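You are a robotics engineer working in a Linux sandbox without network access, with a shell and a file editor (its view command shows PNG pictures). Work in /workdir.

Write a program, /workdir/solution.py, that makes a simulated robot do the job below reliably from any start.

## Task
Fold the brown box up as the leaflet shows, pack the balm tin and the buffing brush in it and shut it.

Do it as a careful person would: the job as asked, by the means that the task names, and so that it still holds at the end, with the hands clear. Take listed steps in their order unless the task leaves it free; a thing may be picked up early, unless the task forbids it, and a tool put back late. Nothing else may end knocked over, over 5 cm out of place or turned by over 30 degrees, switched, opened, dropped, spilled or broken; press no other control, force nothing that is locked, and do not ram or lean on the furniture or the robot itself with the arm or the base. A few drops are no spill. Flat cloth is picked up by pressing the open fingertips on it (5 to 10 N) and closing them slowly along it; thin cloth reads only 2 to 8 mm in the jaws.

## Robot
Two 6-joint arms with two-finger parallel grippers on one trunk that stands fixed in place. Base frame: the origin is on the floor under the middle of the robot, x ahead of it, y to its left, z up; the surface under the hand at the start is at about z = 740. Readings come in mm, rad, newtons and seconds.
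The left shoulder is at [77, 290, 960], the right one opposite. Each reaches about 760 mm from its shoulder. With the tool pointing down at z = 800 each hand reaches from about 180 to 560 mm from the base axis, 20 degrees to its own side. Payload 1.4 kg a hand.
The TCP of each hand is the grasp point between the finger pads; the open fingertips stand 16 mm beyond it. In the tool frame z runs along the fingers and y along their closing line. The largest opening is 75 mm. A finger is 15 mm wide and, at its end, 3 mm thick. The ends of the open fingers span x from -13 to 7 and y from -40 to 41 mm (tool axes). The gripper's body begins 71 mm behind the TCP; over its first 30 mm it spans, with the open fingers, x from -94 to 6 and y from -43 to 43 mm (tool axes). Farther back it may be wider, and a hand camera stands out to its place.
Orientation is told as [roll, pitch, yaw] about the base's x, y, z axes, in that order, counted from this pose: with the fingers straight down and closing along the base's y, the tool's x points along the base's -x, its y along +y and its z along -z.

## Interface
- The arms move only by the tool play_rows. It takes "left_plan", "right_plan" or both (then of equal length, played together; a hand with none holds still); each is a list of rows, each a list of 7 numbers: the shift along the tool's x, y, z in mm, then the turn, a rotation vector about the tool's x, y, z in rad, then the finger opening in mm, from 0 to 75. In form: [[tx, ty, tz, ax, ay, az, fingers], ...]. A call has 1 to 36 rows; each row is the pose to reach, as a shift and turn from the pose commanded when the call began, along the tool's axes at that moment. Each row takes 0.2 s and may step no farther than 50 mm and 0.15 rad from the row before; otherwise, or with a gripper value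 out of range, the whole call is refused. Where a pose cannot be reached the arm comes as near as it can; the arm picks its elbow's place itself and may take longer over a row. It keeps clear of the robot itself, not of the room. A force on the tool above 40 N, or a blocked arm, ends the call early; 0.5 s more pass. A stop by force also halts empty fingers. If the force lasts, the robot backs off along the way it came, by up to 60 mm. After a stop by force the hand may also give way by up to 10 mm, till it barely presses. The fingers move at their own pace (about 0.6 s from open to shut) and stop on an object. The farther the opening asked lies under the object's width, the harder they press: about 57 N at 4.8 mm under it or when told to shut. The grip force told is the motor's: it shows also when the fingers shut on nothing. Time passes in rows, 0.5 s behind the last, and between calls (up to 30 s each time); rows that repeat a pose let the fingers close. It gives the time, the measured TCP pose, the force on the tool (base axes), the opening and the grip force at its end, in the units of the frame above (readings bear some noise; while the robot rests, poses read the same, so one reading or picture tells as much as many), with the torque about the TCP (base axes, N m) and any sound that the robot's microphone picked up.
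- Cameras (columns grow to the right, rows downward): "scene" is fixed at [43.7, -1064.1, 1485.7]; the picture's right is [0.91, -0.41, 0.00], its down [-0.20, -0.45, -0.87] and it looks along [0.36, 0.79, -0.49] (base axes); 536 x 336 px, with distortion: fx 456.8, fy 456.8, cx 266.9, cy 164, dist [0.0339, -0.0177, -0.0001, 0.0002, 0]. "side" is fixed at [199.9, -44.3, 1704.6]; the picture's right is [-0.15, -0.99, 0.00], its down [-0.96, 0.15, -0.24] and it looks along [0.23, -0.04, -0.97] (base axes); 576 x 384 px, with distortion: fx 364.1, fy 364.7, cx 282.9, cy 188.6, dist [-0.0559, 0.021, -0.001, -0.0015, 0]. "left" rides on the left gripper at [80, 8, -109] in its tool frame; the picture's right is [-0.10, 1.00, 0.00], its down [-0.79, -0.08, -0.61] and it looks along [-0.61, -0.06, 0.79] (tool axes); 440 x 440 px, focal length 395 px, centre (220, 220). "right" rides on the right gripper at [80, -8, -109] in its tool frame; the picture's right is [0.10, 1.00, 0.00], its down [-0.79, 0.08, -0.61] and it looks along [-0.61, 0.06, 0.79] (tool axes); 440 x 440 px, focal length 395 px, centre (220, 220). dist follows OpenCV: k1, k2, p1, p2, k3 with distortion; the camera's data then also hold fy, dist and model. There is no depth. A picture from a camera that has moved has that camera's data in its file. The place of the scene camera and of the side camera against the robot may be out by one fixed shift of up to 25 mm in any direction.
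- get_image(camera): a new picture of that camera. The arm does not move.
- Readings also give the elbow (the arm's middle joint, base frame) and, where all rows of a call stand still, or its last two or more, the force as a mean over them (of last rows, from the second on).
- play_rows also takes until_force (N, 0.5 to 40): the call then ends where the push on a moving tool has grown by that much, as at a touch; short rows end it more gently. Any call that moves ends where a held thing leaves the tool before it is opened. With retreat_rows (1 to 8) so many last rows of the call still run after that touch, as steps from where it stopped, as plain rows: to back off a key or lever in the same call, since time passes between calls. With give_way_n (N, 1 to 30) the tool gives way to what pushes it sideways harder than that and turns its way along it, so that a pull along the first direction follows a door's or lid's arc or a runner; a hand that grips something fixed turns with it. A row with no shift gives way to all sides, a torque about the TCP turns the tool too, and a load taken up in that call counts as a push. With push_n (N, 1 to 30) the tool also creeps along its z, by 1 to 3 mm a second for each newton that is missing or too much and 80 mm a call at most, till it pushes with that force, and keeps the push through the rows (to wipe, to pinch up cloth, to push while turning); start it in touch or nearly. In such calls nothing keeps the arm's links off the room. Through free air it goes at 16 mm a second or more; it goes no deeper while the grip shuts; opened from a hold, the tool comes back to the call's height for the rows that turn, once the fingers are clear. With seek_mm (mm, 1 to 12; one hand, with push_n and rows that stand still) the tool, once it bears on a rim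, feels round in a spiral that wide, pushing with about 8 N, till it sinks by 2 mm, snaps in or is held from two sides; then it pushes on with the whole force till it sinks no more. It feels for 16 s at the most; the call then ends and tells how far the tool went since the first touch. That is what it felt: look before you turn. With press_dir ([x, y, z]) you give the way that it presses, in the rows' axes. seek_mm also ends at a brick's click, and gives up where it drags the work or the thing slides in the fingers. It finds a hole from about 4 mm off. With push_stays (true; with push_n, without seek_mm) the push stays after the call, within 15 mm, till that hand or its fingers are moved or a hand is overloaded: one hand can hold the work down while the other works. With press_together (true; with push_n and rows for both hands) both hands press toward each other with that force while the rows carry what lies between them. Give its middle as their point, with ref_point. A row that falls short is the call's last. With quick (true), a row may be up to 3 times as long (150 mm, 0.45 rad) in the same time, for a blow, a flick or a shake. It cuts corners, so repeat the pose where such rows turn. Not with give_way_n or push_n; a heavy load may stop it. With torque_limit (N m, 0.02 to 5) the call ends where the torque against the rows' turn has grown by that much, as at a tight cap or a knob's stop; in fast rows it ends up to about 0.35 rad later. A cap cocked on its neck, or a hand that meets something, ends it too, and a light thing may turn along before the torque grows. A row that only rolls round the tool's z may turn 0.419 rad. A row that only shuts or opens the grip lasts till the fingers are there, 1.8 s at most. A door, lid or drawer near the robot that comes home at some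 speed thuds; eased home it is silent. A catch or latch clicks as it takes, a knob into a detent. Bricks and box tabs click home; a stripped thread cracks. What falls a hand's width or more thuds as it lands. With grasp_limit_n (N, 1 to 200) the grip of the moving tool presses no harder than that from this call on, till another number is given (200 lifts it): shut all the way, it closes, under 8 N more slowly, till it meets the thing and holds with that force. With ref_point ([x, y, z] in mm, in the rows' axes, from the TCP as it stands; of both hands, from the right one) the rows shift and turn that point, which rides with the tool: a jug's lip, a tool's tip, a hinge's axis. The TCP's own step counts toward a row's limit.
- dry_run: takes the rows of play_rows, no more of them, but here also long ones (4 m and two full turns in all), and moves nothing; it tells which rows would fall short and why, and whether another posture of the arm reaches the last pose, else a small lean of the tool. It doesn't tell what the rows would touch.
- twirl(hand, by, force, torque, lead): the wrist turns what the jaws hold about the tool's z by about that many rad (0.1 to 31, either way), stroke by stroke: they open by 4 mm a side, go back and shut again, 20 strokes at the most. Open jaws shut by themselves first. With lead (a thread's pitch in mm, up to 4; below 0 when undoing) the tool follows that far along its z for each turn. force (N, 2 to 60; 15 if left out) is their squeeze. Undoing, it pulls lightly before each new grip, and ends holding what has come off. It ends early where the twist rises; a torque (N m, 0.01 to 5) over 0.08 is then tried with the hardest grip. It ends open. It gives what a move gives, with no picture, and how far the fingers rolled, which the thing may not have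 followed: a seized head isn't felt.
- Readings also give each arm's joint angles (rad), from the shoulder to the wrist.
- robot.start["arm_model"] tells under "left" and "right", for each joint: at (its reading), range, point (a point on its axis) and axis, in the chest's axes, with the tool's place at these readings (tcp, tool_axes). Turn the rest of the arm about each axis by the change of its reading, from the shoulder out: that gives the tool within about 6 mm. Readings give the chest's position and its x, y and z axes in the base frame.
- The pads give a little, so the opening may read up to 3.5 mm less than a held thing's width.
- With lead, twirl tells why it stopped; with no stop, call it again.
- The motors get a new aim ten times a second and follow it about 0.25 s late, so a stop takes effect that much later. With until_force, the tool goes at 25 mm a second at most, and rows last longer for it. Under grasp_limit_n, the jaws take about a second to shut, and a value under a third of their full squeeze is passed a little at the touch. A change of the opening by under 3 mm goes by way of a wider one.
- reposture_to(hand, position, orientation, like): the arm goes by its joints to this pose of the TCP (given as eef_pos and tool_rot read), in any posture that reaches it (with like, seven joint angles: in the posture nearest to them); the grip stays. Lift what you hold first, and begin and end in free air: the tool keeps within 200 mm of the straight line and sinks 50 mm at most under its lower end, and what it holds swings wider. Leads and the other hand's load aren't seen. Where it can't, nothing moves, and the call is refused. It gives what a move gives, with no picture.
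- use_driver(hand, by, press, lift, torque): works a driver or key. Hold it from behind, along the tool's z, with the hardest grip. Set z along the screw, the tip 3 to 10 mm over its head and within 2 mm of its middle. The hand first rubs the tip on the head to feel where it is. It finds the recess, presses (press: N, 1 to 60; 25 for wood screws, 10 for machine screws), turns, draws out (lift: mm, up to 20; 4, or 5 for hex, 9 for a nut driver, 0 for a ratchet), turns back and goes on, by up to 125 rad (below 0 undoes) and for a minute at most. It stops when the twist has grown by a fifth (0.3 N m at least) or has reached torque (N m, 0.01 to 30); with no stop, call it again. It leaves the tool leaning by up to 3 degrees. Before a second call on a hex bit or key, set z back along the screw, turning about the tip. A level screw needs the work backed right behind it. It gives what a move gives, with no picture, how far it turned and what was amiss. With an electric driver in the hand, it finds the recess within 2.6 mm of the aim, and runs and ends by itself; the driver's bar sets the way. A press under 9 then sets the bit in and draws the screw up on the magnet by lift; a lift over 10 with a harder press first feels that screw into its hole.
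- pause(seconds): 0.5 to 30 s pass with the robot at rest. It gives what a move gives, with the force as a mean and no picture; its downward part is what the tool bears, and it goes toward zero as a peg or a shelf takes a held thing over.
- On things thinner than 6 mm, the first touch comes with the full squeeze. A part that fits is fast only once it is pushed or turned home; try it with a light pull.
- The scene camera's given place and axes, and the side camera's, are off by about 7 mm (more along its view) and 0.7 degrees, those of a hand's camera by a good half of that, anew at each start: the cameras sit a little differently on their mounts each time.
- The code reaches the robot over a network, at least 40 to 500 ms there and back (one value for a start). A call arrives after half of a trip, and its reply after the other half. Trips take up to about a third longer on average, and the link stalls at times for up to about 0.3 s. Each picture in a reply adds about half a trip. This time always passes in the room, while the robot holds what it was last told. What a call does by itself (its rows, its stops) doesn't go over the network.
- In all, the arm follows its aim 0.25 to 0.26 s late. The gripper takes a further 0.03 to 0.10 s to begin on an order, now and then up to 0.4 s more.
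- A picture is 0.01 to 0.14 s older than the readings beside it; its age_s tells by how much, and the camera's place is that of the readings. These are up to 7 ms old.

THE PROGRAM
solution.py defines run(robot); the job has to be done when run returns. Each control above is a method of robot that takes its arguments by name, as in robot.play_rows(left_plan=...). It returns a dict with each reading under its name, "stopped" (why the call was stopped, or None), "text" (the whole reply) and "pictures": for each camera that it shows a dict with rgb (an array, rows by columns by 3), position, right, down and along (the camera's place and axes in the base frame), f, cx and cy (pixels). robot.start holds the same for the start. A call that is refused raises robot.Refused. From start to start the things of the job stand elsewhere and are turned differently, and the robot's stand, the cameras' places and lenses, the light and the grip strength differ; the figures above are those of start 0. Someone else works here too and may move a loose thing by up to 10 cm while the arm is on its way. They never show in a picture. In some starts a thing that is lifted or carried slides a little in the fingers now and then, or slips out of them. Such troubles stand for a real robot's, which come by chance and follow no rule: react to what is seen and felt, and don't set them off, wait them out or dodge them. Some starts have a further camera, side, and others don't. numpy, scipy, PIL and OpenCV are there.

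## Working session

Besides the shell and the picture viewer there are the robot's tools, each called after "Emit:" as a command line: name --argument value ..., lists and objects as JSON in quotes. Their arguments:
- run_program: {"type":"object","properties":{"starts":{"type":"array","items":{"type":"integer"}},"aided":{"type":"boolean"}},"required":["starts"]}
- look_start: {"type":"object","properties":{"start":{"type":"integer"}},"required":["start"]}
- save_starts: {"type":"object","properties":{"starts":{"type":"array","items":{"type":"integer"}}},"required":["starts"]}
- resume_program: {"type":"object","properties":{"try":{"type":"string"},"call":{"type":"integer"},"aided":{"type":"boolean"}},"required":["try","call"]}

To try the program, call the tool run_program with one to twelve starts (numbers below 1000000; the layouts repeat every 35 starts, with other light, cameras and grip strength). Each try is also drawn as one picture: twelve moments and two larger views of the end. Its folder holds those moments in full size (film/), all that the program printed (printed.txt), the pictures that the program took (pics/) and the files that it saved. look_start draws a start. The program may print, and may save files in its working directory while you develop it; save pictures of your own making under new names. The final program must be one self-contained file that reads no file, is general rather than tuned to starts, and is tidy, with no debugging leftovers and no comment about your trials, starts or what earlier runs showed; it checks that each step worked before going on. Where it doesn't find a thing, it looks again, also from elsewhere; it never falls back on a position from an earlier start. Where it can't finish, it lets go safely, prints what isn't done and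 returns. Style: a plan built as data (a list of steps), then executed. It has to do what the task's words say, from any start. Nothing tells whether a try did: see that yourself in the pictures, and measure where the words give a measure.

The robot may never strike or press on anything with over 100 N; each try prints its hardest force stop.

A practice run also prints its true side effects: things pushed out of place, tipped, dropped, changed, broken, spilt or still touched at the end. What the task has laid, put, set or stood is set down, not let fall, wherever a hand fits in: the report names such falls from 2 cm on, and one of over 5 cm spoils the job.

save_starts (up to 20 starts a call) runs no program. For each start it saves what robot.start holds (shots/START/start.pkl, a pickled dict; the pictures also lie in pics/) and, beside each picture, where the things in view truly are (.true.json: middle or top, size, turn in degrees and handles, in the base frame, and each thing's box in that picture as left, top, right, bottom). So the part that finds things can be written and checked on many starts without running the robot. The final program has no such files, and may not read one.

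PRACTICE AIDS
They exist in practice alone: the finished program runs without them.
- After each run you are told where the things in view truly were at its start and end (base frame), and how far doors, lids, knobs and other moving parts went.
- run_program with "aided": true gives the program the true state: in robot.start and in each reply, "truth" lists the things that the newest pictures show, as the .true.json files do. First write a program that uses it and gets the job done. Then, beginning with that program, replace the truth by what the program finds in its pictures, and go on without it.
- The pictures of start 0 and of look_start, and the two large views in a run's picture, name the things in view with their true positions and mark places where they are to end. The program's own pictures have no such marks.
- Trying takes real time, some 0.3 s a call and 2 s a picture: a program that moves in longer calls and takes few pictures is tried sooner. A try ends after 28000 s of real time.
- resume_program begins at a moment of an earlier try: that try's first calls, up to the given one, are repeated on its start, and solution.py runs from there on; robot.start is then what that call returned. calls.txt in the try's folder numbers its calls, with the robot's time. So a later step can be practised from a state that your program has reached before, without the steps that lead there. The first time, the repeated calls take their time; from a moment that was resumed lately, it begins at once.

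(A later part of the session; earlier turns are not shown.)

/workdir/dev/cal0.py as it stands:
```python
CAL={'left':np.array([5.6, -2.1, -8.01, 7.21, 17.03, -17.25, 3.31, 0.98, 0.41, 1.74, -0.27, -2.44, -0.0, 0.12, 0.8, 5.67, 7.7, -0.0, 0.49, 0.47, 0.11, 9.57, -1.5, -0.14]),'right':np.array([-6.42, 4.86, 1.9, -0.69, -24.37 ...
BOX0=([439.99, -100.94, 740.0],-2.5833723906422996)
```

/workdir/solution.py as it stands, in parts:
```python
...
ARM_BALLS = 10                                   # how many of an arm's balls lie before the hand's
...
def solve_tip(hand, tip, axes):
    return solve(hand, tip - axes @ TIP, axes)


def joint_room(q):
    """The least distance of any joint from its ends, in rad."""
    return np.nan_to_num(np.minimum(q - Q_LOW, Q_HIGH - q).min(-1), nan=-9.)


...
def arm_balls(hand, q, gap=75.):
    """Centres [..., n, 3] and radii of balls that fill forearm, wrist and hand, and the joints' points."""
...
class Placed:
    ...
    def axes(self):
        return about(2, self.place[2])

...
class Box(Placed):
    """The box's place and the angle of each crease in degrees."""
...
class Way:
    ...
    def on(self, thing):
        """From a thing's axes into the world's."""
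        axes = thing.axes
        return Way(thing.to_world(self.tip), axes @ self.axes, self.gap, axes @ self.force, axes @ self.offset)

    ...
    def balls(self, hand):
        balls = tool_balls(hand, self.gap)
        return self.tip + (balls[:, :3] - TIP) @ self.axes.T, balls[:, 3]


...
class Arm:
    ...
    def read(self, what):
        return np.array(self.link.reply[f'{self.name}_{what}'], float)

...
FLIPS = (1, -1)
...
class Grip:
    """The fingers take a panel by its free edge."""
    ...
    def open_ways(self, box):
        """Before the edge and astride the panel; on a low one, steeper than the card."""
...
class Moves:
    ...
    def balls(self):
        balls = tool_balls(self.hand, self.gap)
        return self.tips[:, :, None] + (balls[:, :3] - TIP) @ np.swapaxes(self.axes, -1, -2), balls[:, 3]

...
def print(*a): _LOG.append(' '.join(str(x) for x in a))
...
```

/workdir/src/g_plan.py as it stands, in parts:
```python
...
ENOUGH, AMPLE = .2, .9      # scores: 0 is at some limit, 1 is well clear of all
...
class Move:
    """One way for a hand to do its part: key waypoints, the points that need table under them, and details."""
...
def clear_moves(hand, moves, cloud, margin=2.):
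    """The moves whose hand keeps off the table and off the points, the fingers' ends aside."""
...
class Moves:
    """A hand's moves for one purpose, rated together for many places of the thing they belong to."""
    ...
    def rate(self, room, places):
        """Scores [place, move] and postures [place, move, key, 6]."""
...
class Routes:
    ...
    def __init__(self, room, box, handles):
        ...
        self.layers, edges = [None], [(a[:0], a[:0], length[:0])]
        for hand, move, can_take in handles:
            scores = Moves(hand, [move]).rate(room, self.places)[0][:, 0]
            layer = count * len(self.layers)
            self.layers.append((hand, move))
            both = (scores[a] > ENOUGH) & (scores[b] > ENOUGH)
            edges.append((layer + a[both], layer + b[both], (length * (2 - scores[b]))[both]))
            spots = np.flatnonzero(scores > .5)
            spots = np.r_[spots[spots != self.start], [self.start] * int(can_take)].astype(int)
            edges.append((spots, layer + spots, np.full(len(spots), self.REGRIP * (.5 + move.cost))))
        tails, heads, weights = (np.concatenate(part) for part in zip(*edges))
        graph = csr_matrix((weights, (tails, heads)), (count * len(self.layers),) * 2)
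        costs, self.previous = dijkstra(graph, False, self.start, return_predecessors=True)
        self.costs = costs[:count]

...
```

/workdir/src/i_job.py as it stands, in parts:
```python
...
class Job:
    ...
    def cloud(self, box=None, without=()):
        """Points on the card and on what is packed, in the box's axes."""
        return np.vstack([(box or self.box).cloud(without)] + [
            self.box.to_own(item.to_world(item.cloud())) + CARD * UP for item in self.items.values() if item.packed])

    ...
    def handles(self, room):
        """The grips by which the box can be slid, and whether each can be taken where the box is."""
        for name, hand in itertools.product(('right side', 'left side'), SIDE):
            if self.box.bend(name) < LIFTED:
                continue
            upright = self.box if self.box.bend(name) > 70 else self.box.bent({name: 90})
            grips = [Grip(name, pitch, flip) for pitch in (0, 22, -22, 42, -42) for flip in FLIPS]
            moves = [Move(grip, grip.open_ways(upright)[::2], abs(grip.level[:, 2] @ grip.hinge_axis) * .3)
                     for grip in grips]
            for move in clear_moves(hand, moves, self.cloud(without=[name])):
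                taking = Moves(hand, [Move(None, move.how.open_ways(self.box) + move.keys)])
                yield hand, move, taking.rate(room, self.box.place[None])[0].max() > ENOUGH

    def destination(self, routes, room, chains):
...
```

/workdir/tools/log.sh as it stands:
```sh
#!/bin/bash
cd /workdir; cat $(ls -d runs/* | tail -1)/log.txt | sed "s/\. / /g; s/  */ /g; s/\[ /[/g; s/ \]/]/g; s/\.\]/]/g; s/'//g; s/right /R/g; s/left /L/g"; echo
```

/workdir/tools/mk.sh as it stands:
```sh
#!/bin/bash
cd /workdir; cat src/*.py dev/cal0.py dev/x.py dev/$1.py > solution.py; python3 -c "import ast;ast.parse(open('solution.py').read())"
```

```bash
cd /workdir && cat src/j_steps.py dev/x.py dev/e47.py
```

```text
# ---------------------------------------------------------------- the steps

LIFTED = 14.        # degrees: from here on a finger fits under a panel
SETTING_TIME = 8.   # seconds that a crease needs to take its set
BASE_SPOTS = ((0, 0), (50, 35), (-50, 35), (50, -30), (-50, -30), (0, 45))
LID_SPOTS = ((0, 180), (55, 220), (-55, 220))


def holding_moves(job, hand, spots, boxes):
    """Moves that hold the card down on one of the spots, clear of the box in all these shapes."""
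    moves = [Move(way, [way], tilt * .003, [way.tip]) for way, tilt in pressing_ways(spots, CARD)]
    return clear_moves(hand, moves, np.vstack([job.cloud(box) for box in boxes]), 4.)


class Step:
    """A step tells whether it is done, lists the ways in which the hands can do it, and runs one of them."""

    title, watched = '', ()
    picky = .1      # a choice must be worth this much, or the box is moved first

    def teams(self, job):
        return [Team(hand, *self.moves(job, hand)) for hand in SIDE]


class Lift(Step):
    picky = -1.

    def __init__(self, name):
        self.name, self.title, self.watched = name, f'lift the {name} off the table', (name,)

    def done(self, job):
        return job.box.bend(self.name) >= LIFTED

    def moves(self, job, hand):
        moves = []
        for pitch, flip, along in itertools.product(PITCHES, FLIPS, (0, 20, -20)):
            pinch = Pinch(self.name, pitch, flip, along)
            start, end = pinch.start(0), pinch.rolled(25, pinch.top)
            keys = [start.moved(35 * UP), start, end.moved(gap=60), end.moved(40 * UP, 75)]
            moves.append(Move(pinch, keys, abs(pitch) * .008 + abs(along) * .002,
                              [start.tip + side * 38 * pinch.out for side in (-1, 1)]))
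        return clear_moves(hand, moves, job.cloud(without=[self.name]), 0.),

    def run(self, job, arm, pinch):
        begun_at = max(job.box.bend(self.name), 0.)
        start = pinch.start(begun_at)
        job.approach(arm, start.moved(35 * UP))
        arm.land(start.on(job.box), HOLD_FORCE)
        arm.grip(0, 2, grasp_limit_n=13, **arm.downward(HOLD_FORCE))
        c, s = cos_sin(begun_at)
        anchor = arm.gap - pinch.length * c - 1.5 * s
        slack = start.tip - pinch.way(anchor, arm.gap, -2.6, 0).tip
        job.follow(arm, [pinch.rolled(anchor, angle, begun_at).moved(slack, force=-10 * UP - 2 * pinch.out)
                         for angle in np.arange(begun_at + 2.5, pinch.top + 1, 2.5)], **arm.downward(HOLD_FORCE))
        job.link.wait(3)
        arm.settle()
        clear = arm.now().moved(10 * UP + 4 * job.box.axes @ pinch.out, 75.)
        arm.follow([clear] * 2, grasp_limit_n=200)
        arm.rise(35)
        job.box = job.box.bent(creases(self.name, 22))


class Fold(Step):
    """Bends a panel well past upright, so that it springs back to about upright."""

    def __init__(self, name, top, least):
        self.name, self.top, self.least = name, top, least
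        self.title, self.watched = f'fold the {name}', (name,)

    def done(self, job):
        return job.box.bend(self.name) >= self.least

    def keys(self, box, grip):
        return (grip.open_ways(box)[::2] + [grip.way(box, a) for a in np.linspace(grip.lowest(box), self.top, 4)[1:]]
                + [grip.way(box, rest_after(self.top), 30., 40)])

    def moves(self, job, hand):
        panel = PANELS[self.name]
        moves = []
        for pitch, flip, along in itertools.product(PITCHES, FLIPS, (0, 18, -18)):
            grip = Grip(self.name, pitch, flip, along)
            moves.append(Move(grip, self.keys(job.box, grip), abs(pitch) * .006 + abs(along) * .004,
                              [panel.hinge, panel.hinge - 80 * panel.outward]))
        return clear_moves(hand, moves, job.cloud(without=[self.name])),

    def run(self, job, arm, grip, holding=None):
        if holding:
            job.travel(arm, grip.open_ways(job.box)[0].on(job.box))
            job.hold_down(job.other(arm), holding)
        job.approach(arm, grip.open_ways(job.box)[0])
        job.close_in(arm, grip)
        job.bend(arm, grip, self.top)
        job.link.wait(SETTING_TIME)
        job.bend(arm, grip, rest_after(self.top))
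        job.let_go(arm, grip)
        if holding:
            job.other(arm).rise(60)


class FoldEar(Fold):
    def moves(self, job, hand):
        moves = []
        for pitch, flip in itertools.product((0, 14, -14), FLIPS):
            grip = EarGrip(self.name, pitch, flip)
            moves.append(Move(grip, self.keys(job.box, grip), abs(pitch) * .015))
        spots = BASE_SPOTS + LID_SPOTS + ((0, 95), (45, -100), (-45, -100))
        return moves, [(holding_moves(job, other_hand(hand), spots, [job.box]), slice(None))]


class RollOver(Step):
    title = 'roll the front wall over till its tabs click'
    watched = ('front wall', 'wall top', 'inner wall')
    LATCHED = {'front wall': 89, 'wall top': 81, 'inner wall': 98}
    picky = .3

    def done(self, job):
        return job.box.bend('front wall') > 78 and job.box.bend('inner wall') > 155

    def teams(self, job):
        latched = job.box.bent(self.LATCHED)
        shapes = [job.box, job.box.bent({'front wall': 88, 'wall top': 60, 'inner wall': 40})]
        teams = []
        for hand, side in itertools.product(SIDE, (1, -1)):
            moves = []
            for pitch, flip in itertools.product(PITCHES[:5], FLIPS):
                ways = roll_over_ways(job.box, pitch, flip, 22 * side)
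                keys = [ways[0].moved(35 * UP), *ways[:13:3], ways[-1], ways[-1].moved(55 * UP, 75.)]
                moves.append(Move(ways, keys, abs(pitch) * .008, [ways[0].tip, (0, -70)]))
            pressing = [Move(way, [way], tilt * .002 + .2 * (1 - abs(way.axes[1, 0])), [way.tip])
                        for way, tilt in pressing_ways([(-48 * side, -67)], 48, (15, 28, 40))]
            teams.append(Team(hand, moves, [
                (holding_moves(job, other_hand(hand), BASE_SPOTS, shapes), slice(0, -1)),
                (clear_moves(other_hand(hand), pressing, latched.cloud(['front wall'])), slice(-2, -1))]))
        return teams

    def run(self, job, arm, ways, holding, pressing):
        helper = job.other(arm)
        job.travel(arm, ways[0].moved(35 * UP).on(job.box))
        job.hold_down(helper, holding)
        job.glance(arm)
        job.follow(arm, [ways[0].moved(6 * UP)], step=10)
        arm.settle()
        job.follow(arm, [way for way in ways for _ in range(2)], step=6)
        job.box = job.box.bent(self.LATCHED)
        arm.grip(0, 4, grasp_limit_n=10)
        pressing = pressing.moved(EY * (job.box.to_own(arm.now().tip)[1] + 1 - pressing.tip[1]))
        clicks = job.link.clicks
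        helper.rise(60)
        job.travel(helper, pressing.moved(30 * UP).on(job.box))
        helper.land(pressing.on(job.box), 22)
        for force in (27, 32):
            if job.link.clicks == clicks:
                helper.grip(0, 8, **helper.downward(force))
        helper.rise(50)
        arm.grip(30 if job.link.clicks > clicks else 75, grasp_limit_n=200)
        arm.rise(60)


class PressFlap(Step):
    """Creases the flap so hard that it points into the box as the lid comes down."""

    title, watched = 'press the flap\'s crease', ('flap',)

    def done(self, job):
        return job.box.bend('flap') >= 97

    def moves(self, job, hand):
        moves = []
        for pitch, flip, tilt in itertools.product(PITCHES, FLIPS, (22, 35)):
            ways = flap_pressing_ways(job.box, pitch, flip, tilt)
            moves.append(Move(ways, [ways[0].moved(35 * UP), ways[0], ways[-1]], abs(pitch) * .005, [(0, 240)]))
        return (clear_moves(hand, moves, job.cloud(without=['flap'])),
                [(holding_moves(job, other_hand(hand), BASE_SPOTS + ((0, 130),), [job.box]), slice(None))])

    def run(self, job, arm, ways, holding):
        job.travel(arm, ways[0].moved(35 * UP).on(job.box))
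        job.hold_down(job.other(arm), holding)
        job.glance(arm)
        job.follow(arm, [ways[0].moved(8 * UP)], step=10)
        arm.settle()
        job.follow(arm, ways, step=5)
        job.link.wait(SETTING_TIME)
        job.follow(arm, [way.moved() for way in ways[-2::-1]] + [ways[0].moved(35 * UP)], step=8)
        arm.settle()
        job.other(arm).rise(60)
        job.box = job.box.bent({'flap': rest_after(172)})


class RaiseLid(Step):
    """Creases the back wall by lifting the lid at a wing; a finger then fits under the lid."""

    title, watched = 'raise the lid and the back wall', ('back wall', 'lid')
    TOP = 70.

    def done(self, job):
        return job.box.bend('back wall') >= 22

    def shapes(self, box):
        return [box.bent({'back wall': angle, 'lid': box.bend('lid')})
                for angle in np.linspace(box.bend('back wall'), self.TOP, 13)]

    def moves(self, job, hand):
        shapes, moves = self.shapes(job.box), []
        for name, pitch, flip in itertools.product(('right wing', 'left wing'), PITCHES, FLIPS):
            grip = Grip(name, pitch, flip)
            if clear_moves(hand, [Move(grip, grip.open_ways(job.box))], job.cloud(without=[name])):
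                keys = grip.open_ways(job.box)[::2] + [grip.way(box) for box in shapes[4::4]]
                moves.append(Move(grip, keys + [grip.way(shapes[7], gap=30., off=40)], 0., [(80, 200), (-80, 200)]))
        return moves, [(holding_moves(job, other_hand(hand), BASE_SPOTS, shapes[::6]), slice(None))]

    def run(self, job, arm, grip, holding):
        job.travel(arm, grip.open_ways(job.box)[0].on(job.box))
        job.hold_down(job.other(arm), holding)
        job.glance(arm)
        job.close_in(arm, grip)
        shapes = self.shapes(job.box)
        job.follow(arm, [grip.way(box) for box in shapes], step=12)
        job.link.wait(SETTING_TIME)
        rest = [box for box in shapes if box.bend('back wall') >= rest_after(self.TOP) - 4]
        job.follow(arm, [grip.way(box) for box in rest[::-1]], step=12)
        job.box = rest[0]
        job.let_go(arm, grip)
        job.other(arm).rise(60)


class Pack(Step):
    CARRY_HEIGHT = 62.

    def __init__(self, name):
        self.name, self.title = name, f'pack the {name}'

    def done(self, job):
        return job.items[self.name].packed

    @staticmethod
    def grasps(item):
        """Ways to hold the item, in its own axes."""
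        for tilt, flip in itertools.product((0, 15, -15, 30, -30, 42, -42), FLIPS):
            axes = across_box(tilt, flip)
            if not item.round or flip == 1:
                yield Way(vec(0, 0, 13) + 10 * axes[:, 2], axes, item.size[1] + 22), tilt

    @staticmethod
    def picks(job, hand, item, grasp):
        """The score and the turn of the best way to pick the item up with this grasp."""
        turns = np.radians(np.arange(0, 360, 15) if item.round else [0])
        places = item.place + np.outer(turns, UP)
        scores = Moves(hand, [Move(None, [grasp.moved(Pack.CARRY_HEIGHT * UP), grasp])]).rate(
            job.room(without=item), places)[0][:, 0]
        card = cKDTree(job.box.to_world(job.cloud()))
        centres, radii = grasp.balls(hand)
        scores = np.minimum(scores, (card.query(on_places(places, centres))[0] - radii).min(1) / 12)
        return scores.max(), turns[np.argmax(scores)]

    @staticmethod
    def spots(job, item):
        """Places for the item in the box, with the room that it has there."""
        if item.round:
            places = grid([-40, 0, 40], [-22, 3, 28], np.radians(np.arange(0, 360, 30))).reshape(-1, 3)
        else:
            places = np.array([(x, y, np.radians(yaw + half)) for half in (0, 180)
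                               for x, y, yaw in ((46, 3, 90), (-46, 3, 90), (0, 35, 0))])
        cloud = job.cloud()
        others = cKDTree(cloud[cloud[:, 2] > 3 * CARD, :2])
        rooms = others.query(on_places(places, np.vstack([item.outline(), item.outline() / 2]))[..., :2])[0].min(1)
        return [(place, room) for place, room in zip(places, rooms) if room > max(6, min(rooms.max() - 5, 11))]

    def moves(self, job, hand):
        item, moves = job.items[self.name], []
        spots = self.spots(job, item)
        for grasp, tilt in self.grasps(item):
            score = self.picks(job, hand, item, grasp)[0]
            for place, room in spots if score > 0 else ():
                down = grasp.on(item.at(place)).moved((CARD - TABLE) * UP, item.size[1] + 12)
                moves.append(Move((grasp, place, down), [down.moved(self.CARRY_HEIGHT * UP), down],
                                  abs(tilt) * .006 + max(22 - room, 0) * .01, limit=score))
        return clear_moves(hand, moves, job.cloud(), 3.),

    def run(self, job, arm, how):
        item, (grasp, place, down) = job.items[self.name], how
        item.place = item.place + UP * self.picks(job, arm.name, item, grasp)[1]
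        job.travel(arm, grasp.moved(self.CARRY_HEIGHT * UP).on(item))
        job.glance_at(arm, item)
        arm.follow([grasp.moved(32 * UP).on(item)], step=15)
        arm.settle()
        arm.follow([grasp.on(item)], step=8)
        arm.grip(0)
        if abs(arm.gap - item.size[1]) > 6:
            raise Trouble(f'the fingers missed the {item.name}')
        load = (item.cloud() - grasp.tip) @ grasp.axes + TIP
        arm.follow([grasp.moved(self.CARRY_HEIGHT * UP, 0.).on(item)], step=15, carrying=True)
        item.place = None
        job.travel(arm, down.moved(self.CARRY_HEIGHT * UP, 0.).on(job.box), load, carrying=True)
        job.follow(arm, [down.moved(48 * UP, 0.)], step=8, carrying=True)
        arm.settle()
        job.follow(arm, [down.moved(8 * UP, 0.), down.moved(-UP, 0., -3 * UP)], step=6, carrying=True)
        arm.grip(down.gap)
        arm.rise(self.CARRY_HEIGHT)
        item.place = vec(*job.box.to_world(place * vec(1, 1, 0))[:2], job.box.place[2] + place[2])
        item.packed = True


class Shut(Step):
    title, watched = 'shut the lid', ('back wall', 'lid')
    SHUT = {'back wall': 90, 'lid': 90, 'flap': 95}
    HELD_FOR = 9    # waypoints of the lid's way, after which the other hand must be gone
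    picky = .3

    def done(self, job):
        return job.box.bend('back wall') + job.box.bend('lid') > 174

    def teams(self, job):
        teams = []
        for hand, (name, side) in itertools.product(SIDE, (('right side', 1), ('left side', -1))):
            moves = []
            for pitch, flip, tilt in itertools.product(PITCHES, FLIPS, (35, 48)):
                ways = shutting_ways(job.box, pitch, flip, 40 * side, tilt)
                keys = [ways[0].moved(50 * UP), ways[1], ways[3], ways[6], ways[self.HELD_FOR - 1], ways[-1]]
                moves.append(Move(ways, keys, abs(pitch) * .004, [(80, 180), (-80, 180)]))
            grips = [Grip(name, -side * pitch, flip, 40 * side) for pitch in (25, 38) for flip in FLIPS]
            holding = [Move(grip, grip.open_ways(job.box)[::-2]) for grip in grips]
            lid_down = job.box.bent({'back wall': 90, 'lid': 62}).cloud([name, 'front wall'])
            teams.append(Team(hand, clear_moves(hand, moves, job.cloud(without=['back wall'])),
                              [(clear_moves(other_hand(hand), holding, lid_down), slice(0, -1))]))
        return teams

    def run(self, job, arm, ways, grip):
        helper = job.other(arm)
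        job.travel(arm, ways[0].moved(50 * UP).on(job.box))
        job.busy.add(arm.name)
        job.approach(helper, grip.open_ways(job.box)[0])
        job.close_in(helper, grip)
        job.follow(helper, [grip.way(job.box).moved(force=-12 * UP)] * 2)
        job.follow(arm, ways[:1], step=12)
        arm.settle()
        for k in range(1, self.HELD_FOR):
            job.follow(arm, ways[k:k + 1], step=8)
            job.note(f'w{k}', arm, *NL)
        helper.grip(24)
        off = grip.way(job.box, gap=24., off=30)
        job.follow(helper, [off, off.back(45)], step=10)
        helper.settle()
        job.note('off', arm, *NL)
        for k in range(self.HELD_FOR, len(ways)):
            job.follow(arm, ways[k:k + 1], step=5)
            job.note(f'w{k}', arm, *NL)
        arm.grip(0, 8, **arm.downward(16))
        job.link.wait(SETTING_TIME)
        job.note('pressed', arm, *NL)
        arm.rise(50)
        job.box = job.box.bent(self.SHUT)
        if getattr(job, 'once', 0): job.look(); raise SystemError('once')


# The leaflet's order. Each stage holds chains of steps; the chains of one stage may be done in any order.
PLAN = [
    ('the sides are folded up', [[Lift(name), Fold(name, 150, 80)] for name in ('right side', 'left side')]),
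    ('the ears are folded in',
     [[FoldEar(f'{side} front ear', 148, 72)] for side in ('right', 'left')]
     + [[FoldEar(f'{side} back ear', 160, 84)] for side in ('right', 'left')]),
    ('the front wall is rolled over', [[Lift('inner wall'), RollOver()]]),
    ('the lid\'s wings are folded up', [[Lift(name), Fold(name, 150, 82)] for name in ('right wing', 'left wing')]),
    ('the lid\'s flap is folded up', [[Lift('flap'), Fold('flap', 140, 72), PressFlap(), RaiseLid()]]),
    ('the brush and the tin are packed', [[Pack('brush'), Pack('tin')]]),
    ('the lid is shut', [[Shut()]])]


import pickle, builtins, traceback, time
np.set_printoptions(precision=2,suppress=True,linewidth=200)
_LOG=[]
def print(*a): _LOG.append(' '.join(str(x) for x in a))
TN={n:'brown box '+{'flap':'lid flap','right wing':'right lid wing','left wing':'left lid wing'}.get(n,n) for n in PANELS if n!='base' and 'tab' not in n}
ORDER=['right side','left side','right front ear','left front ear','right back ear','left back ear','front wall','wall top','inner wall','back wall','lid','right wing','left wing','flap']
NL=('back wall','lid','right wing','left wing','flap','right back ear','left back ear')
NF=('front wall','inner wall','right side','left side','right front ear','left front ear')
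ITEMS={'tin':'balm tin','brush':'buffing brush'}
def manual_room(xe,yl,xl):
    x,y=CELLS[...,0],CELLS[...,1]; top=(x>xe)&(y<yl)&(x<xe+600)
    return Room(top,top&(y<yl-790),(x>xl)&(y<yl))
def show(box): return f'{box.place[:2].round(0)} {round(np.degrees(wrap(box.place[2])))} '+' '.join(str(round(box.angles[n]))+(' |' if i in(1,5,8,10) else '') for i,n in enumerate(ORDER))
class X(Job):
    def __init__(s,robot):
        super().__init__(robot)
        for h in SIDE: s.arms[h].cal=CAL[h]
        s.bench=manual_room(304,176,730); s.cams=('side','scene'); s.t0=time.process_time()
    def truth(s): return {t['name']:t for t in s.link.reply.get('truth',[])}
    def true_box(s,full=True):
        T=s.truth()
        if full:
            for c in s.cams:
                T.update({t['name']:t for t in s.link.robot.get_image(camera=c)['truth']})
                if all(n in T for n in list(TN.values())+['brown box']): break
        b=T.get('brown box'); old=s.box or Box((0,0,0)); new=old.bent({n:T[k]['now'] for n,k in TN.items() if k in T})
        return (new.at((*b['centre'][:2],np.radians(b['yaw']))) if b else new),T
    def look(s,watched=()):
        for a in s.arms.values():
            if s.box and a.name not in s.parked: s.park(a)
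        s.box,T=s.true_box(); print(f'  look t{s.link.reply["time"]:.0f} c{time.process_time()-s.t0:.0f}',show(s.box),'tl',T.get('brown box',{}).get('tilt'),'ck',s.link.clicks)
        for n,k in ITEMS.items():
            if k in T:
                it=s.items[n]; it.place=vec(*T[k]['centre'][:2],np.radians(T[k]['yaw'])); o=s.box.to_own(it.origin); it.packed=bool(abs(o[0])<80 and abs(o[1])<60)
                if it.packed: print('   in',n,o[:2].round(0),T[k]['centre'][2],T[k]['tilt'])
    def glance(s,arm):
        b,T=s.true_box(False); s.set_box(s.box.at(b.place+UP*(s.box.place[2]+wrap(b.place[2]-s.box.place[2])-b.place[2])))
    def glance_at(s,arm,item): pass
    def note(s,l,arm=None,*names):
        b,T=s.true_box(False); o=f'{l} t{s.link.reply["time"]:.0f}'
        if arm: o+=f' tip {b.to_own(arm.now().tip).round(0)} F {(arm.force@b.axes).round(0)} g {arm.gap}'
        if 'brown box' in T: o+=f' box {s.box.to_own(b.origin)[:2].round(0)} {np.degrees(wrap(b.place[2]-s.box.place[2])):.0f} tl {T["brown box"]["tilt"]}'
        print(o,[round(T[TN[k]]['now']) if TN[k] in T else None for n in names for k in creases(n,0)],s.link.clicks)
def _traced(cls):
    old=cls.run
    def run(self,job,arm,*a):
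        print(self.title,arm.name,'score',np.round([_C[0].score,_C[0].value],2) if _C else '','call',job.link.calls); return old(self,job,arm,*a)
    cls.run=run
_C=[]
for _c in (Lift,Fold,RollOver,PressFlap,RaiseLid,Pack,Shut): _traced(_c)
_bc=best_choices
def best_choices(teams,room,places,tries=2):
    r=_bc(teams,room,places,tries)
    if tries==8: _C[:]=[r[0]] if not _C or _C[0].value<r[0].value or getattr(_C[0],'t',0)!=len(_LOG) else _C; _C[0].t=len(_LOG)
    return r
_fl=Routes.first_leg
def _first_leg(s,goal):
    h,m,p=_fl(s,goal); print('slide',h,m.how.name,'to',p[-1,:2].round(0),round(np.degrees(wrap(p[-1,2]))),'goal',s.places[goal,:2].round(0),round(np.degrees(wrap(s.places[goal,2]))),'cost',round(s.costs[goal]),'of',len(s.places)); return h,m,p
Routes.first_leg=_first_leg
class Counting:
    def __init__(s,robot): s.robot=robot; s.start=robot.start; s.Refused=robot.Refused; s.n=0
    def __getattr__(s,k):
        def f(**a): r=getattr(s.robot,k)(**a); s.n+=1; return r
        return f
Link.calls=property(lambda s:s.robot.n)
def run(robot):
    j=X(Counting(robot)); j.store=[]
    try: main(j,j.arms['left'],j.arms['right'])
    except Exception as e: print(repr(e),[(f.name,f.lineno) for f in traceback.extract_tb(e.__traceback__)],[l for l in j.link.reply['text'].split('\n') if 'short' in l]); builtins.print('ERR')
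    open('log.txt','w').write('\n'.join(_LOG)); pickle.dump(j.store,open('store.pkl','wb'))
def main(j,L,R):
    j.look(); j.once=1
    for title,chains in PLAN:
        if 'packed' not in title: j.complete(chains)
    j.link.wait(20); j.look()
```

```bash
cd /workdir && tools/log.sh | cut -c1-220 | head -30; ls runs/057_start0 runs/057_start0/film; sed -n 40,60p runs/057_start0/calls.txt | cut -c1-200; cat dev/sim.py
```

```text
 look t0 c0 [440 -101] -148 0 0 | 0 0 0 0 | 0 0 0 | 0 0 | 0 0 0 tl 0 ck 0
lift the Rside off the table Lscore [1 0.76] call 3
 look t32 c0 [452 -90] -149 19 0 | 0 0 0 0 | 0 0 0 | 0 0 | 0 0 0 tl 0 ck 0
lift the Lside off the table Lscore [0.59 0.35] call 15
 look t64 c1 [444 -93] -148 19 22 | 0 0 0 0 | 0 0 0 | 0 0 | 0 0 0 tl 0 ck 0
slide RRside to [444 -168] 172 goal [444 -218] 112 cost 1576 of 1362
While about to fold the Rside: the Rarm stopped: stopped in row 6 (Rhand): the force on the tool passed its limit at 40 N (the readings are from after the stop); the commanded pose is now the measured one.
 look t81 c3 [445 -92] -148 19 22 | 0 0 -1 0 | 0 0 0 | 0 0 | 0 0 0 tl 0 ck 0
slide RRside to [420 -217] -138 goal [395 -217] -78 cost 1558 of 1356
While about to fold the Rside: the Rarm stopped: stopped in row 5 (Rhand): the force on the tool passed its limit at 40 N (the readings are from after the stop); the commanded pose is now the measured one.
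 look t97 c5 [445 -92] -148 19 22 | 0 0 -1 0 | 0 0 0 | 0 0 | 0 0 0 tl 0 ck 0
slide RRside to [420 -217] -138 goal [395 -217] -78 cost 1558 of 1356
While about to fold the Rside: the Rarm stopped: stopped in row 4 (Rhand): the force on the tool passed its limit at 40 N (the readings are from after the stop); the commanded pose is now the measured one.
 look t113 c7 [445 -92] -148 19 22 | 0 0 -1 0 | 0 0 0 | 0 0 | 0 0 0 tl 0 ck 0
slide RRside to [420 -217] -138 goal [395 -217] -78 cost 1558 of 1356
While about to fold the Rside: the Rarm stopped: stopped in row 5 (Rhand): the force on the tool passed its limit at 42 N (the readings are from after the stop); the commanded pose is now the measured one.
 look t129 c9 [445 -92] -148 19 22 | 0 0 -1 0 | 0 0 0 | 0 0 | 0 0 0 tl 0 ck 0
slide RRside to [420 -217] -138 goal [395 -217] -78 cost 1558 of 1356
While about to fold the Rside: the Rarm stopped: stopped in row 5 (Rhand): the force on the tool passed its limit at 40 N (the readings are from after the stop); the commanded pose is now the measured one.
 look t145 c11 [445 -92] -148 19 22 | 0 0 -1 0 | 0 0 0 | 0 0 | 0 0 0 tl 0 ck 0
slide RRside to [420 -217] -138 goal [395 -217] -78 cost 1558 of 1356
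While about to fold the Rside: the Rarm stopped: stopped in row 6 (Rhand): the force on the tool passed its limit at 40 N (the readings are from after the stop); the commanded pose is now the measured one.
 look t162 c14 [445 -92] -148 19 22 | 0 0 -1 0 | 0 0 0 | 0 0 | 0 0 0 tl 0 ck 0
slide RRside to [420 -217] -138 goal [395 -217] -78 cost 1558 of 1356
While about to fold the Rside: the Rarm stopped: stopped in row 5 (Rhand): the force on the tool passed its limit at 40 N (the readings are from after the stop); the commanded pose is now the measured one.
 look t178 c16 [445 -92] -148 19 22 | 0 0 -1 0 | 0 0 0 | 0 0 | 0 0 0 tl 0 ck 0
slide RRside to [420 -217] -138 goal [395 -217] -78 cost 1558 of 1356
While about to fold the Rside: the Rarm stopped: stopped in row 5 (Rhand): the force on the tool passed its limit at 40 N (the readings are from after the stop); the commanded pose is now the measured one.
 look t194 c18 [445 -92] -148 19 22 | 0 0 -1 0 | 0 0 0 | 0 0 | 0 0 0 tl 0 ck 0
Trouble(it did not manage to fold the Rside) [(run, 1628), (main, 1634), (complete, 1176)] []
runs/057_start0:
calls.txt
film
film.png
log.txt
pics
printed.txt
solution.py
store.pkl

runs/057_start0/film:
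00_0s.png
01_11s.png
02_32s.png
03_49s.png
04_65s.png
05_81s.png
06_97s.png
07_113s.png
08_130s.png
09_154s.png
10_178s.png
11_194s.png
40 93.4 s play_rows
41 96.8 s play_rows
42 96.9 s get_image
43 97.2 s get_image
44 102.7 s play_rows
45 104.7 s play_rows
46 106.0 s play_rows
47 107.5 s play_rows
48 109.6 s play_rows
49 113.0 s play_rows
50 113.2 s get_image
51 113.4 s get_image
52 119.1 s play_rows
53 120.6 s play_rows
54 122.2 s play_rows
55 123.7 s play_rows
56 125.8 s play_rows
57 129.2 s play_rows
58 129.3 s get_image
59 129.6 s get_image
60 135.1 s play_rows
"""kinematic dry run of the plan: perfect arms, the box does what the steps expect"""
import sys,pickle
exec(open('/workdir/solution.py').read())
import builtins
LAY=pickle.load(open('/workdir/dev/layouts.pkl','rb'))
class Fake:
    class Refused(Exception): pass
    def __init__(s,n):
        s.start=pickle.load(open(f'/workdir/shots/{n}/start.pkl','rb')); s.r=dict(s.start); s.r['stopped']=None; s.r['text']=''; s.n=0; s.job=None
    def pause(s,seconds): s.n+=1; s.r['time']+=seconds; return s.r
    def play_rows(s,**k):
        s.n+=1
        for h in SIDE:
            if h+'_plan' in k:
                P=np.array(k[h+'_plan']); p=np.array(s.r[h+'_eef_pos']); R=Rotation.from_euler('xyz',s.r[h+'_tool_rot']).as_matrix()@HAND_DOWN
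                pp=p+P[:,:3]@R.T; RR=R@turn(P[:,3:6]); q=solve(h,pp,RR)
                if joint_room(q).min()<-.02: print('   ROW OUT OF RANGE',h,joint_room(q).min().round(2))
                s.r[h+'_eef_pos']=pp[-1]; s.r[h+'_tool_rot']=Rotation.from_matrix(RR[-1]@HAND_DOWN.T).as_euler('xyz'); g=P[-1,6]; old=s.r[h+'_finger_gap']
                s.r[h+'_finger_gap']=g if g>0 else 67 if k.get('grasp_limit_n')==13 else old-22 if old in(75,58) and s.packing else 2.; s.r['time']+=.2*len(P)+.6
        return s.r
class S(X):
    def look(s,watched=()):
        if 'inner wall' in watched and len(watched)==3: s.box=s.box.bent(RollOver.LATCHED)
        print(f'  look t{s.link.reply["time"]:.0f} c{time.process_time()-s.t0:.0f}',show(s.box))
    def glance(s,arm): s.link.robot.packing=False
    def glance_at(s,arm,item): s.link.robot.packing=True
    def note(s,*a): pass
def sim(n,stages=range(9),angles=None):
    f=Fake(n); f.packing=False; j=S(f); xe,yl,c,yaw,tin,br,by=LAY[n]
    for h in SIDE: j.arms[h].cal=CAL_MEAN*0
    j.bench=manual_room(xe,yl,xe+400); j.box=Box((*c[:2],np.radians(yaw)),angles); j.items['tin'].place=vec(*tin[:2],0); j.items['brush'].place=vec(*br[:2],np.radians(by))
    _LOG.clear(); ok='ok'
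    try:
        for k,(title,chains) in enumerate(PLAN):
            if k in stages: j.complete(chains)
    except Trouble as e: ok=str(e)
    return j,ok
if __name__=='__main__':
    for n in map(int,[a for a in sys.argv[1:] if a!='-v']):
        j,ok=sim(n)
        if '-v' in sys.argv: builtins.print('\n'.join(_LOG))
        builtins.print(n,ok,'slides',sum(l.startswith('slide') for l in _LOG),'troubles',[l for l in _LOG if l.startswith('While') or 'ROW' in l][:3],'calls',j.link.robot.n,'cpu',round(time.process_time()-j.t0),flush=True)
```

```bash
cd /workdir && cat > /tmp/t.py <<'E'
exec(open('/workdir/solution.py').read())
import builtins
b=Box((444,-93,np.radians(-148)),{'right side':19,'left side':22})
for pitch in (0,12,22,-22,42,-42):
  for flip in FLIPS:
    g=Grip('right side',pitch,flip); ws=g.open_ways(b)
    c,r=ws[2].balls('right')
    q=solve_tip('right',ws[2].on(b).tip,ws[2].on(b).axes)
    C,R,P=arm_balls('right',q,26)
    builtins.print(pitch,flip,ws[2].tip.round(1),'low',(c[:,2]-r)[:-2].min().round(1),'jr',joint_room(q).round(2),'arm',(C[:ARM_BALLS,2]-R[:ARM_BALLS]).min().round()-740, 'elev',np.degrees(np.arcsin(-ws[2].axes[2,2])).round())
E
python3 /tmp/t.py; sed -n 28,40p runs/057_start0/calls.txt
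```

```text
0 1 [119.4   0.   15.9] low 10.7 jr -0.09 arm 80.0 elev 33.0
0 -1 [119.4   0.   15.9] low 10.7 jr -0.27 arm 80.0 elev 33.0
12 1 [119.4   0.   16.5] low 7.7 jr 0.23 arm 74.0 elev 32.0
12 -1 [119.4   0.   16.5] low 11.1 jr -0.25 arm 84.0 elev 32.0
22 1 [119.4   0.   17. ] low -2.3 jr 0.38 arm 65.0 elev 30.0
22 -1 [119.4   0.   17. ] low 10.9 jr -0.03 arm 83.0 elev 30.0
-22 1 [119.4   0.   17. ] low 10.9 jr -0.29 arm 83.0 elev 30.0
-22 -1 [119.4   0.   17. ] low -2.3 jr 0.17 arm 65.0 elev 30.0
42 1 [119.4   0.   17.8] low -23.6 jr 0.39 arm 40.0 elev 24.0
42 -1 [119.4   0.   17.8] low 9.3 jr -0.28 arm 73.0 elev 24.0
-42 1 [119.4   0.   17.8] low 9.3 jr 0.16 arm 73.0 elev 24.0
-42 -1 [119.4   0.   17.8] low -23.6 jr 0.44 arm 40.0 elev 24.0
28 70.5 s play_rows
29 72.0 s play_rows
30 73.8 s play_rows
31 75.3 s play_rows
32 77.3 s play_rows
33 80.7 s play_rows
34 80.9 s get_image
35 81.2 s get_image
36 86.7 s play_rows
37 88.2 s play_rows
38 89.8 s play_rows
39 91.3 s play_rows
40 93.4 s play_rows
```

View /workdir/runs/057_start0/film/08_130s.png

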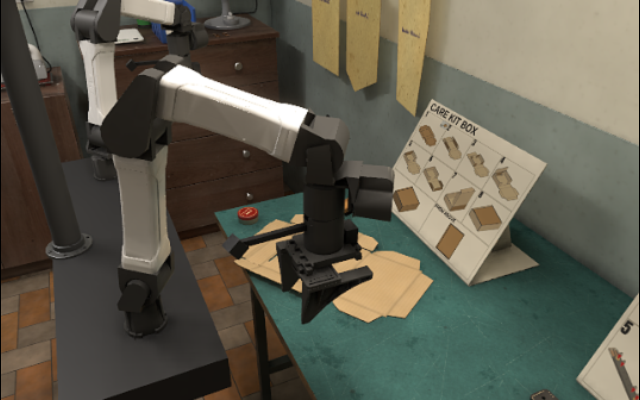

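```bash
cd /workdir && python3 - <<'E'
s=open('src/i_job.py').read()
old="""                taking = Moves(hand, [Move(None, move.how.open_ways(self.box) + move.keys)])
                yield hand, move, taking.rate(room, self.box.place[None])[0].max() > ENOUGH
"""
new="""                taking = clear_moves(hand, [Move(None, move.how.open_ways(self.box) + move.keys)], cloud)
                yield hand, move, taking and Moves(hand, taking).rate(room, self.box.place[None])[0].max() > ENOUGH
"""
assert old in s
s=s.replace(old,new).replace("""            for move in clear_moves(hand, moves, self.cloud(without=[name])):
""","""            cloud = self.cloud(without=[name])
            for move in clear_moves(hand, moves, cloud):
""")
open('src/i_job.py','w').write(s)
s=open('src/g_plan.py').read()
s=s.replace("[self.start] * int(can_take)]","[self.start] * bool(can_take)]")
open('src/g_plan.py','w').write(s)
E
tools/mk.sh e47 && python3 dev/sim.py 0 -v | cut -c1-150 | head -60
```

```text
lift the right side off the table left score [1.   0.76] call 1
  look t20 c0 [ 440. -101.] -148 22 0 | 0 0 0 0 | 0 0 0 | 0 0 | 0 0 0
lift the left side off the table left score [1.   0.76] call 10
  look t37 c1 [ 440. -101.] -148 22 22 | 0 0 0 0 | 0 0 0 | 0 0 | 0 0 0
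While about to fold the right side: there is no place on the table from which to fold the right side.
  look t40 c2 [ 440. -101.] -148 22 22 | 0 0 0 0 | 0 0 0 | 0 0 | 0 0 0
While about to fold the right side: there is no place on the table from which to fold the right side.
  look t43 c4 [ 440. -101.] -148 22 22 | 0 0 0 0 | 0 0 0 | 0 0 | 0 0 0
While about to fold the right side: there is no place on the table from which to fold the right side.
  look t43 c6 [ 440. -101.] -148 22 22 | 0 0 0 0 | 0 0 0 | 0 0 | 0 0 0
While about to fold the right side: there is no place on the table from which to fold the right side.
  look t43 c7 [ 440. -101.] -148 22 22 | 0 0 0 0 | 0 0 0 | 0 0 | 0 0 0
While about to fold the right side: there is no place on the table from which to fold the right side.
  look t43 c9 [ 440. -101.] -148 22 22 | 0 0 0 0 | 0 0 0 | 0 0 | 0 0 0
While about to fold the right side: there is no place on the table from which to fold the right side.
  look t43 c10 [ 440. -101.] -148 22 22 | 0 0 0 0 | 0 0 0 | 0 0 | 0 0 0
While about to fold the right side: there is no place on the table from which to fold the right side.
  look t43 c12 [ 440. -101.] -148 22 22 | 0 0 0 0 | 0 0 0 | 0 0 | 0 0 0
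While about to fold the right side: there is no place on the table from which to fold the right side.
  look t43 c14 [ 440. -101.] -148 22 22 | 0 0 0 0 | 0 0 0 | 0 0 | 0 0 0
0 it did not manage to fold the right side slides 0 troubles ['While about to fold the right side: there is no place on the table from which to fold t
```

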